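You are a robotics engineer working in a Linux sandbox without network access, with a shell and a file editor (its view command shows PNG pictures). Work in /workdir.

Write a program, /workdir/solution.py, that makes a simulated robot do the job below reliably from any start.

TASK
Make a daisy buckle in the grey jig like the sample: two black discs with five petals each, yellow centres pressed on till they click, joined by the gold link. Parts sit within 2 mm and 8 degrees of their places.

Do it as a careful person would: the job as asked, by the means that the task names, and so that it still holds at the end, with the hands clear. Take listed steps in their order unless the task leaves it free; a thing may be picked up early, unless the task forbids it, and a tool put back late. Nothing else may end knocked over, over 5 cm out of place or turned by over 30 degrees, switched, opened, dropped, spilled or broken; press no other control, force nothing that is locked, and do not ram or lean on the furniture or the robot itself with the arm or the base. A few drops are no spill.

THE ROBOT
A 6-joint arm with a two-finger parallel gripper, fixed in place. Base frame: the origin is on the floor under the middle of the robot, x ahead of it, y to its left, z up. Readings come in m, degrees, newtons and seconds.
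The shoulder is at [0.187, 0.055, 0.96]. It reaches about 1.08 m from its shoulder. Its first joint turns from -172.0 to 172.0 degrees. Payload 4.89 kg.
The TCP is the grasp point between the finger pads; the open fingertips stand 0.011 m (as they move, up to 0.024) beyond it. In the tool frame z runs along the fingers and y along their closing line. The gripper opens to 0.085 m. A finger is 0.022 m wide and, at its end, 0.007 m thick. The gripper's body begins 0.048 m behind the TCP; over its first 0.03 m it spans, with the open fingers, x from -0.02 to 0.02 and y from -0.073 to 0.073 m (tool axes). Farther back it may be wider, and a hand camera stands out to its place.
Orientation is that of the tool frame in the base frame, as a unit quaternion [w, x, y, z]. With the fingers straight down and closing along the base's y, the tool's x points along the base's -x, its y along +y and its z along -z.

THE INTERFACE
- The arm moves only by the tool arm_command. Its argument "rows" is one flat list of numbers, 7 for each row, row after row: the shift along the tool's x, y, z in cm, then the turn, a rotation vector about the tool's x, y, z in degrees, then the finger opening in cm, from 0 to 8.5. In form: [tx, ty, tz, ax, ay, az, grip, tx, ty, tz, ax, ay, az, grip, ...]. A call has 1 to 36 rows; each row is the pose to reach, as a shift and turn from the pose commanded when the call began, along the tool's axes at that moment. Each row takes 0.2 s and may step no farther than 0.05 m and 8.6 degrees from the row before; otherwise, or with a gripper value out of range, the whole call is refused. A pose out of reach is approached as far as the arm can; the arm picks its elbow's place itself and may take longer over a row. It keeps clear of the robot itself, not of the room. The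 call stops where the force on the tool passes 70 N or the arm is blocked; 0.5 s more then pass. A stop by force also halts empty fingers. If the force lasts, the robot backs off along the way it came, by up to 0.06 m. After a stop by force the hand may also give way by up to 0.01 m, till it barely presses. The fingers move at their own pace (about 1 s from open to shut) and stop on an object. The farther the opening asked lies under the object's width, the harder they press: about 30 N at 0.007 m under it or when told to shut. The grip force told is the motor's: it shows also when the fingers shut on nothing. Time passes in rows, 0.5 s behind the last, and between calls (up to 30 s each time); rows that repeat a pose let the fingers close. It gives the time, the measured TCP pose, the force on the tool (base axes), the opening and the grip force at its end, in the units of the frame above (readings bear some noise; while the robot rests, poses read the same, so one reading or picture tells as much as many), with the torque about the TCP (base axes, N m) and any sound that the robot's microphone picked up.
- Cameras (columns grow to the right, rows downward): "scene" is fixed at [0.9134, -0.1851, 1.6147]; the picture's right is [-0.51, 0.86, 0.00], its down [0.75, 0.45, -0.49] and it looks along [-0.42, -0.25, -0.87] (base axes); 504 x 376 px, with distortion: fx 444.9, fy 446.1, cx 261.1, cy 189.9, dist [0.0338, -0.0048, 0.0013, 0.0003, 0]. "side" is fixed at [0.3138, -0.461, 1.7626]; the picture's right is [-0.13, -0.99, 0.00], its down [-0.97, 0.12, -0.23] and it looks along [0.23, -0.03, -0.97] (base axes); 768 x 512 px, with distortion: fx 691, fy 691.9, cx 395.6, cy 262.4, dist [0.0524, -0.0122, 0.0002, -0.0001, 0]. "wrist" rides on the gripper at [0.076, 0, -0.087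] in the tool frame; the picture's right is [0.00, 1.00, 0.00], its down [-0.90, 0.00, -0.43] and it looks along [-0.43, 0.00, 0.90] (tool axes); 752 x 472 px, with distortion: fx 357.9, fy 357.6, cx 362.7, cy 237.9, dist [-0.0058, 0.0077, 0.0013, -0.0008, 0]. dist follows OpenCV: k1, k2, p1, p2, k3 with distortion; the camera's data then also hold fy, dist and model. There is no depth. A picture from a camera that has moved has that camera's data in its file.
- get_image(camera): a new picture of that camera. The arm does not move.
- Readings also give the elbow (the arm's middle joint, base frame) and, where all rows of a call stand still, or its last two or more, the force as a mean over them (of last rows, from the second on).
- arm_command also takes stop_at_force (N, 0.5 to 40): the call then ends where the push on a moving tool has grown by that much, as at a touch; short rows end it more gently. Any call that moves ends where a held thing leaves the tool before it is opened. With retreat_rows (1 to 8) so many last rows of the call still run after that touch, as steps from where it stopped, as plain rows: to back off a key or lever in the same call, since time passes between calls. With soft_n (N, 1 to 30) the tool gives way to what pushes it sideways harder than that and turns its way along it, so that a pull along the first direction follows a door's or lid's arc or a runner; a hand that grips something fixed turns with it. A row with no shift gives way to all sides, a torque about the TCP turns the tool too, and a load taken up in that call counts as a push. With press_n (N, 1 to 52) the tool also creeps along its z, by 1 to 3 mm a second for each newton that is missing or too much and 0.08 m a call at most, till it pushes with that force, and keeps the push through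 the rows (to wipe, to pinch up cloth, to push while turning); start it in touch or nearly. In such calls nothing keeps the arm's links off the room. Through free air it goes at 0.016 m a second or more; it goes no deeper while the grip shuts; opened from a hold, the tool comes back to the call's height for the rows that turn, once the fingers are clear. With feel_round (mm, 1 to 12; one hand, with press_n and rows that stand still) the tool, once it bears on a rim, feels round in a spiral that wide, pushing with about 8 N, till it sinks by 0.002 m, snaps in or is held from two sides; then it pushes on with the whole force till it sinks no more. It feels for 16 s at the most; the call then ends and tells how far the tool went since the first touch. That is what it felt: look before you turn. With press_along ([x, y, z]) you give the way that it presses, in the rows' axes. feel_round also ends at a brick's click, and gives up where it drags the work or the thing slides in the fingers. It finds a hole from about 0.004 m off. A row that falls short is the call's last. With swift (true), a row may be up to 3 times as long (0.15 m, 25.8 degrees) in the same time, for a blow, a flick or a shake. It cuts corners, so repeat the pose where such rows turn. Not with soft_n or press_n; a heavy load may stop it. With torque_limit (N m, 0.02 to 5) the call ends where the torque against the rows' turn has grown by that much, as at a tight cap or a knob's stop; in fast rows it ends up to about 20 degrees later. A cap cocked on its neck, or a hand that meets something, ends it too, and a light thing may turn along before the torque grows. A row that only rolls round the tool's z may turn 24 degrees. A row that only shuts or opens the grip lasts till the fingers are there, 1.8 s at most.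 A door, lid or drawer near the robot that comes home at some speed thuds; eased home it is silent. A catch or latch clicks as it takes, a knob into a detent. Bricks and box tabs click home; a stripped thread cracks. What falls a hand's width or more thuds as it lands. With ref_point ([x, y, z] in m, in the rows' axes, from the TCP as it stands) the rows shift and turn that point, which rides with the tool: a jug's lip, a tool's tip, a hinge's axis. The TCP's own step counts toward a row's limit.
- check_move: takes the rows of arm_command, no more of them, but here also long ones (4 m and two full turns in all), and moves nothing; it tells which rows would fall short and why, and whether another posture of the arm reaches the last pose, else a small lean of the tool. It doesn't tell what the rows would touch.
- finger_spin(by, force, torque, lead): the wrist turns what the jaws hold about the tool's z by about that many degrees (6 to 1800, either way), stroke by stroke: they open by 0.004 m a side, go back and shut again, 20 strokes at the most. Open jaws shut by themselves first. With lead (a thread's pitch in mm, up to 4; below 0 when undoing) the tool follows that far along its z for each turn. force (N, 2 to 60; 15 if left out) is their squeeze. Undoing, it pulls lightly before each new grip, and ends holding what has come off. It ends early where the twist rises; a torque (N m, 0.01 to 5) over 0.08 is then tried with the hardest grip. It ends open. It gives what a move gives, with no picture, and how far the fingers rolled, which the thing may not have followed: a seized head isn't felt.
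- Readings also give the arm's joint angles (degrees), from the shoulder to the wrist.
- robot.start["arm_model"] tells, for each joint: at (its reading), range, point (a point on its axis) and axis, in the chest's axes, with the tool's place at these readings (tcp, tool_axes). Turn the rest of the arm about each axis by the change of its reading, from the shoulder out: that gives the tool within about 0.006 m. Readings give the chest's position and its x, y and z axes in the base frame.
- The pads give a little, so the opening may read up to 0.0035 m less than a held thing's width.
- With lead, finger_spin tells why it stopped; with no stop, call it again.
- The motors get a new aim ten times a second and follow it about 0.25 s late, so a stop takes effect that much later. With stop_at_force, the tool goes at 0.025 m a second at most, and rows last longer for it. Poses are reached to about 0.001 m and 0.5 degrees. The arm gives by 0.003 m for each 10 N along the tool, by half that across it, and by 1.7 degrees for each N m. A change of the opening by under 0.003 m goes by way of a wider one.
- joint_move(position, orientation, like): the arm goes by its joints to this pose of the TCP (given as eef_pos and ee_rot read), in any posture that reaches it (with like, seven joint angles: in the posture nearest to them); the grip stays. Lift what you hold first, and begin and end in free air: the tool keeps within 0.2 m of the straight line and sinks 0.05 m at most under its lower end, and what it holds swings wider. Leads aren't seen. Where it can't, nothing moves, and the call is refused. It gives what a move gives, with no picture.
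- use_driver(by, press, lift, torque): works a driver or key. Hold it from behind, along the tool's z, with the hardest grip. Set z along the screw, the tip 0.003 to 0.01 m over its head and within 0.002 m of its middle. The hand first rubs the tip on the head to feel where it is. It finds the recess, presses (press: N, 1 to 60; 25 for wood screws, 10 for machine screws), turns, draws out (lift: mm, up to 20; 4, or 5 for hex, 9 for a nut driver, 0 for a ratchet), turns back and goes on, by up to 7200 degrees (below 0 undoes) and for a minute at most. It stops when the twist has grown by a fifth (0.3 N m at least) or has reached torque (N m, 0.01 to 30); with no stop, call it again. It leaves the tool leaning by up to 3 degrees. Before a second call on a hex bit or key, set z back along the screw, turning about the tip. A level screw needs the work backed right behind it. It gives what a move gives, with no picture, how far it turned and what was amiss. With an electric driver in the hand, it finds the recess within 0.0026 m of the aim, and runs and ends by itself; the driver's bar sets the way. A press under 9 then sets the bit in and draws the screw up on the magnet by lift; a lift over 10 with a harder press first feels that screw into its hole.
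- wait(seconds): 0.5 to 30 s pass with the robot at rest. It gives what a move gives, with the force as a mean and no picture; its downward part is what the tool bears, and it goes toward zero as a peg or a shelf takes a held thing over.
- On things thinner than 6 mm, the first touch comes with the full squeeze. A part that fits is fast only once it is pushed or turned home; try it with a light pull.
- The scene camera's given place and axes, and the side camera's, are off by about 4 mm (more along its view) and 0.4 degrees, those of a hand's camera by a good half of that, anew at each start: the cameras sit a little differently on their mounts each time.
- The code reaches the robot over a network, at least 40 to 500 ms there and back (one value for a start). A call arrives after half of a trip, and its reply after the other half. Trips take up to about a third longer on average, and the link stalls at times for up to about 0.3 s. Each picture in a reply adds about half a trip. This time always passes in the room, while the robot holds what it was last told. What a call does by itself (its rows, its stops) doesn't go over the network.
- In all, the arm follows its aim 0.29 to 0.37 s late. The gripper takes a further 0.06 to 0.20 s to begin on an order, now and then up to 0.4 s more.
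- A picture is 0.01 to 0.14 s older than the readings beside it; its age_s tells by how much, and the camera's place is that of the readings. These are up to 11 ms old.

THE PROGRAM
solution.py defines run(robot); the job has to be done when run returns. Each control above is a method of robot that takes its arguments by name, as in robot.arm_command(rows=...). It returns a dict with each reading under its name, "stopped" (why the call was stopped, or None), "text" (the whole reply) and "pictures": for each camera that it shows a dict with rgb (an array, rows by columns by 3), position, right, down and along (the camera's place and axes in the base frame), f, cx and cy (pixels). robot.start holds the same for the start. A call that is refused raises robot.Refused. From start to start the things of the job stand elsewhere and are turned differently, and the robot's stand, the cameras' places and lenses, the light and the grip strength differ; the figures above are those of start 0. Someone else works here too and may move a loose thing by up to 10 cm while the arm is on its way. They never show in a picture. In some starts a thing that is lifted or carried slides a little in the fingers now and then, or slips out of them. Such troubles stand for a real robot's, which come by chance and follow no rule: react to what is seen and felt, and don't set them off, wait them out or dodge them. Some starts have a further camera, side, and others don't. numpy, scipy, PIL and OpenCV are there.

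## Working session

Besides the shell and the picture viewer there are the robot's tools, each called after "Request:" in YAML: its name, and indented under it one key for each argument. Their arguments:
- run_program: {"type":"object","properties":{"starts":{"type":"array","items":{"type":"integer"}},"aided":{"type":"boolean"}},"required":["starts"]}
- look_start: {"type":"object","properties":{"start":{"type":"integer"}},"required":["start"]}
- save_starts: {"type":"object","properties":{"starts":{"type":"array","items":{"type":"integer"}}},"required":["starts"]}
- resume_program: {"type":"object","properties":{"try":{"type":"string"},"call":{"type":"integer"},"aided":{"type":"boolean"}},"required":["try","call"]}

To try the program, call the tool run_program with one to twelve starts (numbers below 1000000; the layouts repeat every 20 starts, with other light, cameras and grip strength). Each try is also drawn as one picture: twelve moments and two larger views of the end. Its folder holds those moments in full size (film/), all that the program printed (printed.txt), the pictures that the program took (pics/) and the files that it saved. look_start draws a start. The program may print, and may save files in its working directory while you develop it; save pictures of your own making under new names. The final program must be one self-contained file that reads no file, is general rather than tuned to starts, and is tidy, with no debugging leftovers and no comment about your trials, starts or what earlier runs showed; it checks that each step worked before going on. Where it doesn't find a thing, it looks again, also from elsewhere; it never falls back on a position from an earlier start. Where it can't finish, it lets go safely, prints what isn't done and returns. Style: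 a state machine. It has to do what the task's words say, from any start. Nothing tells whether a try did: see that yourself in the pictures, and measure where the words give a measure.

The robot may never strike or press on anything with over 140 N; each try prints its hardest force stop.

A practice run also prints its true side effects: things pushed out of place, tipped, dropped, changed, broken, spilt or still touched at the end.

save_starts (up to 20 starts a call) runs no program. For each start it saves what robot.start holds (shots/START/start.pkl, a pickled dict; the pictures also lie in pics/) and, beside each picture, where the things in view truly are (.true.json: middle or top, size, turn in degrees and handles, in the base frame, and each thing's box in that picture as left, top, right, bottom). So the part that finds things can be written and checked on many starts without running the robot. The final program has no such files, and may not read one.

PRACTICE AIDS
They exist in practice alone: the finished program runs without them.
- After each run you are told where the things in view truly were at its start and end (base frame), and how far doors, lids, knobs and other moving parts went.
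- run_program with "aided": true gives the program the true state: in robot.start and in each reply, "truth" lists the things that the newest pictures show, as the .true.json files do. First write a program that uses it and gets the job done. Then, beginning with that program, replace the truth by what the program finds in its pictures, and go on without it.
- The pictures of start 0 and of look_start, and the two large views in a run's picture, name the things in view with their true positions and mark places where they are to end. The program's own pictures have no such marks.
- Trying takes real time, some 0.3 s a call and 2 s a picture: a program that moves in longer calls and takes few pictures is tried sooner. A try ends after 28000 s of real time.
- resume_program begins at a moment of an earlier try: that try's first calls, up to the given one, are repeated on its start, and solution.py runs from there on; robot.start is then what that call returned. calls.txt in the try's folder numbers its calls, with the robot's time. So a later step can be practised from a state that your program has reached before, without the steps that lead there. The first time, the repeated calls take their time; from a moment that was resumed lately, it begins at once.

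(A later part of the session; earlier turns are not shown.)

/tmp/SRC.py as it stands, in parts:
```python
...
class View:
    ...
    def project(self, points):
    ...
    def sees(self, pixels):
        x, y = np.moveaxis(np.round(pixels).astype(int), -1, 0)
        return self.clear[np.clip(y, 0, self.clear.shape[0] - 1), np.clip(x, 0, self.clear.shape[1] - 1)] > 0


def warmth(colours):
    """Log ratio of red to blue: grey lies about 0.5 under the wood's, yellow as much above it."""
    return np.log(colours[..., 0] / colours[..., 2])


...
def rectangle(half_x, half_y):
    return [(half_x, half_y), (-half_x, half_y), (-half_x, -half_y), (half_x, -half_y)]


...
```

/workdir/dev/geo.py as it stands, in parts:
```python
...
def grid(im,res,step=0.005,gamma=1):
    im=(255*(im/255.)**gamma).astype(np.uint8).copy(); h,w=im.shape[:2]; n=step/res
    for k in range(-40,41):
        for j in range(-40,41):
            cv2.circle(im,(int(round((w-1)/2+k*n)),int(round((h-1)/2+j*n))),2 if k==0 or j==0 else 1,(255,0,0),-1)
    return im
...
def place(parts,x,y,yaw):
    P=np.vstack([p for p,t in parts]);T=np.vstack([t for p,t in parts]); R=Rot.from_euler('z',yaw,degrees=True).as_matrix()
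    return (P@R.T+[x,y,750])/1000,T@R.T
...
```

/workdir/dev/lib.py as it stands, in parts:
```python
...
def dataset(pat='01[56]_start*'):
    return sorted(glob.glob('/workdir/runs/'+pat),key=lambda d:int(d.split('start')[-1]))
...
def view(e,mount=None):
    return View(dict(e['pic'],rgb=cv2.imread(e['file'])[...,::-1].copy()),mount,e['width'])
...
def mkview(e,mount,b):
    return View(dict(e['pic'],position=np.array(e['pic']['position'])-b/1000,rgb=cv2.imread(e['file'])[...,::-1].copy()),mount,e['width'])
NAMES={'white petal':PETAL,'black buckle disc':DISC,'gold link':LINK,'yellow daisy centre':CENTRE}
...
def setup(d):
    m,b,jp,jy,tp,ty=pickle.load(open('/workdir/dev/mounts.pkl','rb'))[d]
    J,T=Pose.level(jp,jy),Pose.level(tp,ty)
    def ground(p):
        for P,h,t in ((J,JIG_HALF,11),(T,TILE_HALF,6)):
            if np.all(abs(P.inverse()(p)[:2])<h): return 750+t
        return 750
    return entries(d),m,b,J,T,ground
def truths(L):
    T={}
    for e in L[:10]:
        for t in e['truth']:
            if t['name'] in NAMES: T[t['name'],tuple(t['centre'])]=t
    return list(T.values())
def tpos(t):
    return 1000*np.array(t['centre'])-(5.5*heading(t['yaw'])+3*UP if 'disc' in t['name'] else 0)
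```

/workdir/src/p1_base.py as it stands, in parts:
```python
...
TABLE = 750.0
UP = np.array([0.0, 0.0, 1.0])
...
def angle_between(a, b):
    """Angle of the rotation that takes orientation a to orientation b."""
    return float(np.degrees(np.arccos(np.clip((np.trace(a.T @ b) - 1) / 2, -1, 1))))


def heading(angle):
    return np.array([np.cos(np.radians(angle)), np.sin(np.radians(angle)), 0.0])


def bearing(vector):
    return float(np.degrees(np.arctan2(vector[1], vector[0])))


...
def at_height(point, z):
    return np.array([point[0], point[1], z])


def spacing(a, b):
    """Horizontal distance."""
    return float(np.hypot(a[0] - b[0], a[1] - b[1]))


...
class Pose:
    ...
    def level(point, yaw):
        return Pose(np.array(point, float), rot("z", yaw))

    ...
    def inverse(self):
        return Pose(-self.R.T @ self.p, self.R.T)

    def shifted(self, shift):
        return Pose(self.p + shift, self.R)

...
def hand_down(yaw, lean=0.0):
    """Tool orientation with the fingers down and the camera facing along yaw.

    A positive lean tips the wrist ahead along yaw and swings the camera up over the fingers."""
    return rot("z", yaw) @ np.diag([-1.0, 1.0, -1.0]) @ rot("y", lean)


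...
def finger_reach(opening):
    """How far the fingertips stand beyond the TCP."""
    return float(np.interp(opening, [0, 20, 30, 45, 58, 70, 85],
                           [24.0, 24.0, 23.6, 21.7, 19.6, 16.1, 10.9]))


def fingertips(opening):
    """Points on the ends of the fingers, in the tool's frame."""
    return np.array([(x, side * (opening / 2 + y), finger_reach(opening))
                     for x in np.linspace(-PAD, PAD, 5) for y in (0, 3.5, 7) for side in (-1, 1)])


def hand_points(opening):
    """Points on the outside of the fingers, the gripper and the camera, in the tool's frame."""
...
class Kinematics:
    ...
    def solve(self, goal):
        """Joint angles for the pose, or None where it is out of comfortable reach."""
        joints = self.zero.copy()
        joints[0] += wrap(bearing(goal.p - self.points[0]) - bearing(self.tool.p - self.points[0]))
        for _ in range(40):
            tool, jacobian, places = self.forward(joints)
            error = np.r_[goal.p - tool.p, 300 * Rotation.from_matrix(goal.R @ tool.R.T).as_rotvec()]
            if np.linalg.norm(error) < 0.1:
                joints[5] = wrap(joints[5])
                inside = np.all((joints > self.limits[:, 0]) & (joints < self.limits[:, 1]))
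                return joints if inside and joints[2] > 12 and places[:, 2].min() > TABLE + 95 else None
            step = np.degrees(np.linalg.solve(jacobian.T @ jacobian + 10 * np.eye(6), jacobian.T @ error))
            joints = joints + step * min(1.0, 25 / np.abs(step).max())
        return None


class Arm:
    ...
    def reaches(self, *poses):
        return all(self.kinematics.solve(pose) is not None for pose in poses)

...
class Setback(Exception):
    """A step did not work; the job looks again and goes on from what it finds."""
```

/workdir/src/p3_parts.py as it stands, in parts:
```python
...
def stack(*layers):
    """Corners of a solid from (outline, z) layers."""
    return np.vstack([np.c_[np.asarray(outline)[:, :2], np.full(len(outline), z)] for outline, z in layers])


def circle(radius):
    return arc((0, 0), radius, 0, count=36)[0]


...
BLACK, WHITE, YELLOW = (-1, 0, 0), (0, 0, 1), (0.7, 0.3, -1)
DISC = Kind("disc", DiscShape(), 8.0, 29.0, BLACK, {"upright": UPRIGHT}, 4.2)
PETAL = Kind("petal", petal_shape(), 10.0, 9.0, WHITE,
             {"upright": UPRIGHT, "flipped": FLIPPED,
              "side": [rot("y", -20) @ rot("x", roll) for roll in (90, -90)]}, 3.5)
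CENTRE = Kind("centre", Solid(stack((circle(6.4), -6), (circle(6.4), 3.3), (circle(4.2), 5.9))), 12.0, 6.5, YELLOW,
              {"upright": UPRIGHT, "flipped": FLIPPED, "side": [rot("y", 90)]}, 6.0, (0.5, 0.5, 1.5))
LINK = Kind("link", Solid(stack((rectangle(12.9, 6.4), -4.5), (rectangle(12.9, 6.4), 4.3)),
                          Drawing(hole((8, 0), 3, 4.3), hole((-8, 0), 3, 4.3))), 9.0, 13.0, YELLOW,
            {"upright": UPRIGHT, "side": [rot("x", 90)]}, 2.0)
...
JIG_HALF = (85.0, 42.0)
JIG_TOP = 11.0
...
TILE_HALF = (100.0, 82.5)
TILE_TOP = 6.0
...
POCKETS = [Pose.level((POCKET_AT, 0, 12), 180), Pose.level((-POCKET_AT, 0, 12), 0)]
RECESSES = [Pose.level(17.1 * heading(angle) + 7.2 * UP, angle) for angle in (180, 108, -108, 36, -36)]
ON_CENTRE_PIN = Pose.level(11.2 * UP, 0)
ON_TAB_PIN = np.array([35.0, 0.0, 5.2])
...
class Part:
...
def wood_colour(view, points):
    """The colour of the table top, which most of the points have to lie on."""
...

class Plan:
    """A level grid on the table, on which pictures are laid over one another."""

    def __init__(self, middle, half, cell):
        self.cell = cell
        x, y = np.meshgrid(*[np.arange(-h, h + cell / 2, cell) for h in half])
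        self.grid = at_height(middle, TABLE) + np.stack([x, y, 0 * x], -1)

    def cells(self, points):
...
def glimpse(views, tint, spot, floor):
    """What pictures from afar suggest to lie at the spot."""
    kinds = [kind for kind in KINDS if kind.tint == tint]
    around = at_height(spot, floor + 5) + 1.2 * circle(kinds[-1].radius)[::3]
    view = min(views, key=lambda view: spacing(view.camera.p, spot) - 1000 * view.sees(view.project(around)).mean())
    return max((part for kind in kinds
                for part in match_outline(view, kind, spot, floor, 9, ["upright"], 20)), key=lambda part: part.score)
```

```bash
cd /workdir; python3 - <<'E'
s=open('src/p3_parts.py').read()
s=s.replace("(0.5, 0.5, 1.5))","(0.7, 0.7, 1.4))")
s=s.replace('''class Plan:''','''def has_colour(colours, tint):
    """Which of the colours, taken relative to the wood's, are of the tint."""
    if tint == BLACK:
        return colours[..., 0] < 0.5
    if tint == YELLOW:
        return (warmth(colours) > 0.2) & (colours[..., 0] > 0.35)
    return (warmth(colours) < -0.15) & (colours[..., 2] > 0.75)


class Plan:''')
open('src/p3_parts.py','w').write(s)
s=open('src/p1_base.py').read()
s=s.replace('''                return joints if inside and joints[2] > 12 and places[:, 2].min() > TABLE + 95 else None
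''','''                bent = joints[2] > 12 and 15 < joints[4] < 165
                return joints if inside and bent and places[:, 2].min() > TABLE + 95 else None
''')
open('src/p1_base.py','w').write(s)
E
cat > src/p4_place.py <<'E'


# ---------------------------------------------------------------- the workplace

@dataclass(eq=False)
class Seat:
    """A part's place in the buckle."""
    kind: Kind
    on: list             # the seats of the discs that bear it
    local: Pose = None
    found: Pose = None   # where the part was last seen sitting
    filled: bool = False
    clicked: bool = False


class Workplace:
    """What is known of the table: jig, tile, seats, loose parts and the clutter round them."""

    def __init__(self, jig, tile):
        self.jig = jig
        self.slabs = [(jig, JIG_HALF, JIG_TOP)] + ([(tile, TILE_HALF, TILE_TOP)] if tile else [])
        self.discs = [Seat(DISC, [], pocket) for pocket in POCKETS]
        self.seats = (self.discs + [Seat(PETAL, [disc], recess) for disc in self.discs for recess in RECESSES]
                      + [Seat(CENTRE, [disc], ON_CENTRE_PIN) for disc in self.discs] + [Seat(LINK, self.discs)])
        self.loose = []
        self.plan = Plan(jig.p + (0, 80, 0), (280, 520), 4.0)
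        self.heights = np.full(self.plan.grid.shape[:2], 130.0, np.float32)
        self.ceilings = []

    def seat_pose(self, seat):
        if seat.kind is DISC:
            return self.jig @ seat.local
        if seat.kind is LINK:
            a, b = (disc.found(ON_TAB_PIN) for disc in seat.on)
            return Pose.level((a + b) / 2, bearing(b - a))
        return seat.on[0].found @ seat.local

    def seated(self):
        return [Part(seat.kind, seat.found) for seat in self.seats if seat.filled]

    def on_jig(self, points, margin=0.0):
        return np.all(abs(self.jig.inverse()(points)[..., :2]) < np.add(JIG_HALF, margin), axis=-1)

    def floor(self, points, margin=0.0):
        """The height of the table, the tile, the jig or a seated disc under the points."""
        points = np.asarray(points)
        heights = np.full(points.shape[:-1], TABLE)
        for pose, half, top in self.slabs:
            inside = np.all(abs(pose.inverse()(points)[..., :2]) < np.add(half, margin), axis=-1)
            heights = np.where(inside, TABLE + top, heights)
        for disc in self.discs:
            if disc.filled:
                inside = np.linalg.norm((points - disc.found.p)[..., :2], axis=-1) < DISC.radius + margin
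                heights = np.where(inside, disc.found.p[2] + 4.3, heights)
        return heights

    def wood(self, view):
        points = self.plan.grid[::2, ::2]
        return wood_colour(view, points[self.floor(points, 12) == TABLE][None])

    def shows(self, view, part):
        """Whether the picture has the part's colour where the part's top should be."""
        kind = part.kind
        top = part.pose.p + circle(17 if kind is DISC else 4.4 if kind is CENTRE else 2.5) + 0.4 * kind.height * UP
        return has_colour(view.colours(top) / self.wood(view), kind.tint).mean() > (0.85 if kind is DISC else 0.6)

    def in_work_area(self, part):
        """The sample and the craft supplies stand outside this area."""
        x, y, _ = part.pose.p - self.jig.p
        return -215 < x < 165 and (-400 if part.kind is DISC else -215) < y < 530

    def search(self, views, plan, height):
        """The things that look like parts in these pictures."""
        parts = []
        for tint in (BLACK, WHITE, YELLOW):
            for spot in plan.spots(views, tint, height):
                part = glimpse(views, tint, spot, self.floor(spot))
                seeing = [view for view in views if view.sees(view.project(part.pose.p))]
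                if part.score > 0.35 and self.in_work_area(part) and any(self.shows(v, part) for v in seeing):
                    parts.append(part)
        parts.sort(key=lambda part: -part.score)
        return [part for i, part in enumerate(parts) if not any(same_thing(part, other) for other in parts[:i])]

    def carve(self, view):
        """Lower the bound on the clutter's height wherever the picture sees through to the bare table."""
        colours = (cv2.GaussianBlur(view.rgb, (0, 0), 1.5) + 6) / self.wood(view)
        red, green, blue = np.moveaxis(np.log(colours), -1, 0)
        bare = np.uint8((abs(red - blue) < 0.2) & (abs(green - (red + blue) / 2) < 0.07) & (abs(red + 0.2) < 0.6))
        for pose, half, top in self.slabs:
            outline = rectangle(half[0] + 2, half[1] + 2)
            corners = view.project(pose(stack((outline, 0), (outline, top))))
            cv2.fillConvexPoly(bare, cv2.convexHull(np.round(corners).astype(np.int32)), 1)
        bare = cv2.morphologyEx(bare, cv2.MORPH_OPEN, np.ones((7, 7), np.uint8)) & view.clear
        for z in range(0, 130, 10):
            free = cv2.remap(bare, np.float32(view.project(self.plan.grid + z * UP)), None, cv2.INTER_NEAREST) > 0
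            self.heights[free] = np.minimum(self.heights[free], z)

    def map_clutter(self):
        """Turn the carved heights into ceilings that keep the hand off by several margins."""
        table = np.zeros(self.heights.shape, np.uint8)
        cv2.fillConvexPoly(table, cv2.convexHull(cv2.findNonZero(np.uint8(self.heights == 0))), 1)
        heights = self.heights * cv2.erode(table, disk(3), borderValue=0)
        for part in self.loose + self.seated():
            heights[np.linalg.norm((self.plan.grid - part.pose.p)[..., :2], axis=-1) < part.kind.radius + 16] = 0
        heights = cv2.morphologyEx(heights, cv2.MORPH_OPEN, disk(1))
        self.ceilings = [(weight, TABLE + cv2.dilate(heights, disk(cells))) for weight, cells in
                         ((1.0, 1), (0.15, 4), (0.02, 10))]

    def clutter_cost(self, points):
        cells = self.plan.cells(points)
        return sum(weight * np.clip((ceiling[cells] - points[:, 2]) / 10, 0, 1).sum()
                   for weight, ceiling in self.ceilings)

    def crowding(self, points, part):
        """How many of the points run into parts other than this one."""
        count = 0
        for others, margin in ((self.loose, 4.0), (self.seated(), 0.3)):
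            for other in others:
                if not same_thing(part, other):
                    local = other.pose.inverse()(points) / (abs(other.kind.shape.corners).max(0) + margin)
                    count += np.sum((np.hypot(local[:, 0], local[:, 1]) < 1) & (local[:, 2] < 1))
        return count

    def free_spots(self, part):
        """Points of the bare table, before the jig and the tile, with room round them for the part and the fingers."""
        points = self.plan.grid
        taken = (self.heights > 0) | (self.floor(points) > TABLE)
        for other in [part] + self.loose:
            near = np.linalg.norm((points - other.pose.p)[..., :2], axis=-1) < other.kind.radius + 12
            taken = taken & ~near if other is part else taken | near
        room = self.plan.cell * cv2.distanceTransform(np.uint8(~taken), cv2.DIST_L2, 5)
        x, y, _ = np.moveaxis(points - self.jig.p, -1, 0)
        room = np.where((x < 20) & (y > -140) & (y < 440), room, 0)[::4, ::4]
        return points[::4, ::4][room >= min(part.kind.radius + 40, 0.8 * room.max())]


def disk(radius):
    return cv2.getStructuringElement(cv2.MORPH_ELLIPSE, (2 * radius + 1,) * 2)


def same_thing(a, b):
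    return a.kind.tint == b.kind.tint and spacing(a.pose.p, b.pose.p) < max(a.kind.radius, b.kind.radius) + 2


# ---------------------------------------------------------------- planning grasps

@dataclass
class Grasp:
    part: Part
    hand: Pose       # the tool as it takes hold
    held: Pose       # the part in the tool's frame
    lean: float
    width: float
    opening: float
    cost: float


@dataclass
class Transfer:
    grasp: Grasp
    release: Pose        # the tool as it lets go
    seat: Seat = None    # None where the part is set down on the table


ROLL = 65.0      # a part that is tipped this far falls on to its next face when it is let go


class Planner:
    """Chooses how to take hold of a part and where to bring it."""

    def __init__(self, arm, place):
        self.arm, self.place = arm, place
        self.random = np.random.default_rng(0)
        self.variety = 0.0      # grows with failures, so that a grasp that failed is not tried over and over

    def workable(self, hand):
        return self.arm.reaches(hand, hand.shifted(25 * UP))

    def grasp(self, part, yaw, lean, ahead, tips, play=10.0):
        """The grasp whose pads' middle lies ahead of the part's along yaw, with the tips that high over its foot."""
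        R = hand_down(yaw, lean)
        corners = part.pose(part.kind.shape.corners)
        across = (corners - part.pose.p) @ R[:, 1]
        width, middle = np.ptp(across), part.pose.p + R[:, 1] * (across.max() + across.min()) / 2
        contact = corners[across > across.max() - 0.3].mean(0) + corners[across < across.min() + 0.3].mean(0)
        hand = Pose(at_height(middle + ahead * heading(yaw), 0) - finger_reach(width) * R[:, 2], R)
        ends = hand(np.vstack([fingertips(width), fingertips(width + play)]))
        lowest = np.maximum(self.place.floor(ends, 1.5) + 0.8, corners[:, 2].min() + tips)
        hand = hand.shifted((lowest - ends[:, 2]).max() * UP)
        end = hand(finger_reach(width) * UP)
        off_middle = (contact / 2 - end) @ heading(yaw)
        bite = part.pose.p[2] + 3.2 - end[2] + off_middle * np.tan(np.radians(lean))
        points = hand(hand_points(width + play))
        cost = (self.place.clutter_cost(points) + 3 * self.place.crowding(points, part) + abs(lean) / 10
                + 2 * max(0, 3 - bite) ** 2 + 5 * max(0, abs(off_middle) - 8) + (10 - play) / 3
                + self.variety * self.random.random())
        held = hand.inverse() @ part.pose
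        return Grasp(part, hand, held, lean, width, width + play, cost)

    def seating_grasps(self, part):
        """The grasps with which the fingers fit between the part's neighbours in the buckle."""
        kind, leans = part.kind, (0, -7, 7, -14, 14)
        if kind is PETAL:
            ways = [(turned, lean, ahead) for turned, ahead in ((0, 7.5), (180, -7.5)) for lean in leans]
        elif kind is LINK:
            ways = [(turned, lean, 0) for turned in (0, 180) for lean in leans]
        elif kind is CENTRE:
            ways = [(turned, 0, 0) for turned in range(0, 360, 30)]
        else:
            ways = [(side + turned, lean, ahead) for side in (0, 180) for turned in (0, 22, -22, 44, -44)
                    for lean, ahead in ((0, 0), (-8, 5), (-15, 7))]
        grasps = [self.grasp(part, part.pose.yaw + turned, lean, ahead, kind.tips) for turned, lean, ahead in ways]
        for grasp in grasps:
            in_view = grasp.held.R[0, 0] * {PETAL: -1, DISC: 1}.get(kind, 0)
            grasp.cost += 0.8 * (in_view < 0)
        return grasps

    def moving_grasps(self, part):
        """Grasps that serve to bring the part to a better place."""
        if part.lie == "side":
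            yaws = bearing(part.pose.R[:, 2]) + np.arange(0, 360, 90)
        else:
            yaws = part.pose.yaw + np.arange(0, 360, 90 if part.kind in (PETAL, LINK) else 30)
        if part.kind is DISC:
            yaws = [yaw for yaw in yaws if abs(heading(yaw) @ part.pose.R[:, 0]) > 0.7]
        grasps = [self.grasp(part, yaw, lean, ahead, 1.5, play) for yaw in yaws for lean in (0, -12, -24)
                  for ahead in (0, 6, -6) for play in (10, 5)]
        for grasp in grasps:
            grasp.cost += 2 * (part.kind is PETAL and grasp.width > 15)
        return grasps

    def rolling_grasps(self, part):
        """Grasps at the pads' front edge, about whose closing line the part can be tipped towards upright."""
        if part.lie == "side":
            yaws = [bearing(-part.pose.R[:, 2])]
        else:
            yaws = part.pose.yaw + (np.arange(0, 360, 30) if part.kind is CENTRE else np.array([90, -90]))
        grasps = [self.grasp(part, yaw, 0, -7, 0.8) for yaw in yaws]
        for grasp in grasps:
            grasp.cost += 10 * (grasp.hand.p[2] - finger_reach(grasp.width) - self.place.floor(part.pose.p) > 1.5)
        return grasps

    def best(self, grasps):
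        return next((grasp for grasp in sorted(grasps, key=lambda g: g.cost) if self.workable(grasp.hand)), None)

    def seating(self, part, seats):
        spins = {CENTRE: range(0, 360, 30), LINK: (0, 180)}.get(part.kind, (0,))
        options = []
        for grasp in self.seating_grasps(part):
            if self.workable(grasp.hand):
                for seat in seats:
                    for spin in spins:
                        hand = self.place.seat_pose(seat) @ Pose.level(0 * UP, spin) @ grasp.held.inverse()
                        cost = (grasp.cost + self.place.clutter_cost(hand(hand_points(grasp.width + 4)))
                                + 0.3 * hand.R[0, 0] + angle_between(hand.R, grasp.hand.R) / 600)
                        options.append((cost, Transfer(grasp, hand, seat)))
        options.sort(key=lambda option: option[0])
        return next((transfer for _, transfer in options if self.workable(transfer.release)), None)

    def setting_down(self, grasp, roll=0.0):
        """Bring the part to a free spot, tipped by roll."""
        corners = np.vstack([grasp.held(grasp.part.kind.shape.corners), fingertips(grasp.width)])
        spots = self.place.free_spots(grasp.part)
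        shoulder = self.arm.kinematics.points[0]
        awkward = [spacing(spot, grasp.hand.p) / 100 + abs(spacing(spot, shoulder) - 620) / 60 for spot in spots]
        options = []
        for i in np.argsort(awkward)[:40]:
            for yaw in range(0, 360, 30):
                R = hand_down(yaw, grasp.lean + roll)
                hand = Pose(at_height(spots[i] - R @ grasp.held.p, TABLE - (corners @ R[2]).min()), R)
                points = hand(hand_points(grasp.opening))
                cost = (awkward[i] + self.place.clutter_cost(points) + 3 * self.place.crowding(points, grasp.part)
                        + 3 * np.sum(points[:, 2] < self.place.floor(points, 5) - 0.1)
                        + (roll > 0) * 5 * max(0, heading(yaw)[0]) + self.random.random())
                options.append((cost, hand))
        options.sort(key=lambda option: option[0])
        return next((Transfer(grasp, hand) for _, hand in options if self.workable(hand)), None)

    def plan(self, part, seats):
        """Seat the part if it can be done at once; else roll it or bring it to a better place first."""
        transfer = None
        if part.lie == "upright" and seats:
            transfer = self.seating(part, seats)
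        elif part.lie in ("side", "flipped"):
            grasp = self.best(self.rolling_grasps(part))
            transfer = grasp and self.setting_down(grasp, ROLL)
        if transfer is None or transfer.grasp.cost > 7:
            grasp = self.best(self.moving_grasps(part))
            if grasp and (transfer is None or grasp.cost + 5 < transfer.grasp.cost):
                transfer = self.setting_down(grasp) or transfer
        if transfer is None:
            raise Setback(f"a {part.kind.name} lies where the hand cannot take it")
        return transfer
E
cat > /tmp/f.py <<'E'
import sys; sys.path.insert(0,'/workdir/dev')
from lib import *
for d in dataset():
    L,m,b,J,T,ground=setup(d); V=[mkview(e,m,b) for e in L if e['name'] in('survey','jig')]; t0=time.time()
    W=Workplace(J,T); P=Plan(J.p+[-25,70,0],(200,470),1.5); TR=truths(L)
    W.loose=W.search(V[:3],P,8); t1=time.time()
    for v in V: W.carve(v)
    W.map_clutter()
    miss=[(t['name'][-6:],(tpos(t)-J.p)[:2].round().tolist(),t['tilt']) for t in TR if not any(p.kind.tint==NAMES[t['name']].tint and spacing(p.pose.p,tpos(t))<9 for p in W.loose)]
    tm=lambda p:[t for t in TR if p.kind.tint==NAMES[t['name']].tint and spacing(p.pose.p,tpos(t))<9]
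    ph=[(p.kind.name,round(p.score,2),(p.pose.p-J.p)[:2].round().tolist()) for p in W.loose if not tm(p)]
    wrong=[p.kind.name for p in W.loose if tm(p) and NAMES[tm(p)[0]['name']] is not p.kind]
    print(d[-7:],round(t1-t0,1),round(time.time()-t1,1),'min',round(min(p.score for p in W.loose if tm(p)),2),'miss',miss,'phantom',ph,wrong)
E
python3 /tmp/f.py
```

```text
_start2 4.2 0.6 min 0.48 miss [] phantom [('petal', 0.84, [139.0, 90.0]), ('petal', 0.59, [129.0, -195.0])] ['centre', 'centre']
_start3 4.3 0.8 min 0.51 miss [] phantom [('petal', 0.81, [126.0, 70.0]), ('disc', 0.54, [118.0, 113.0]), ('centre', 0.53, [108.0, 260.0]), ('petal', 0.44, [-35.0, 5.0]), ('centre', 0.36, [161.0, -203.0])] ['centre']
_start5 4.5 0.8 min 0.55 miss [] phantom [('petal', 0.58, [129.0, -195.0]), ('petal', 0.54, [116.0, -213.0]), ('centre', 0.46, [107.0, 261.0])] ['centre']
_start6 5.2 0.9 min 0.43 miss [(' petal', [10.0, 337.0], 32)] phantom [('petal', 0.55, [130.0, -195.0]), ('petal', 0.45, [-35.0, 5.0]), ('disc', 0.4, [108.0, 112.0])] ['centre']
_start7 4.7 0.9 min 0.39 miss [] phantom [('petal', 0.57, [129.0, -195.0]), ('link', 0.45, [112.0, 266.0])] ['centre']
_start8 4.6 0.9 min 0.53 miss [] phantom [('petal', 0.77, [138.0, 87.0]), ('disc', 0.5, [112.0, 104.0]), ('petal', 0.44, [-35.0, 5.0])] ['centre']
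_start9 4.7 0.6 min 0.59 miss [('e disc', [-133.0, -218.0], 0)] phantom [('petal', 0.8, [151.0, 79.0]), ('petal', 0.61, [135.0, -195.0]), ('petal', 0.49, [129.0, 115.0])] ['centre']
start11 3.7 1.0 min 0.49 miss [] phantom [('petal', 0.82, [125.0, 83.0]), ('petal', 0.59, [129.0, -195.0])] ['centre']
start13 4.8 1.0 min 0.51 miss [] phantom [('petal', 0.84, [120.0, 82.0]), ('petal', 0.57, [130.0, -194.0]), ('disc', 0.51, [119.0, 114.0]), ('centre', 0.36, [160.0, -203.0])] ['centre', 'centre']
start14 5.9 1.2 min 0.54 miss [] phantom [('petal', 0.58, [128.0, -194.0]), ('disc', 0.48, [114.0, 112.0])] ['centre']
start15 5.2 0.9 min 0.52 miss [] phantom [('petal', 0.61, [129.0, -194.0]), ('centre', 0.51, [107.0, 261.0])] ['centre']
start16 4.5 0.9 min 0.52 miss [(' petal', [70.0, 198.0], 0)] phantom [('petal', 0.82, [121.0, 80.0]), ('petal', 0.56, [130.0, -194.0]), ('petal', 0.46, [-35.0, 5.0])] ['centre']
start18 4.5 0.8 min 0.57 miss [('centre', [73.0, 206.0], 0)] phantom [('petal', 0.8, [126.0, 81.0]), ('petal', 0.57, [129.0, -194.0]), ('disc', 0.53, [119.0, 112.0]), ('petal', 0.45, [-35.0, 5.0])] ['centre']
start19 3.8 0.8 min 0.54 miss [] phantom [('petal', 0.56, [127.0, -194.0]), ('centre', 0.38, [107.0, 264.0]), ('centre', 0.36, [159.0, -203.0])] ['centre']
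```

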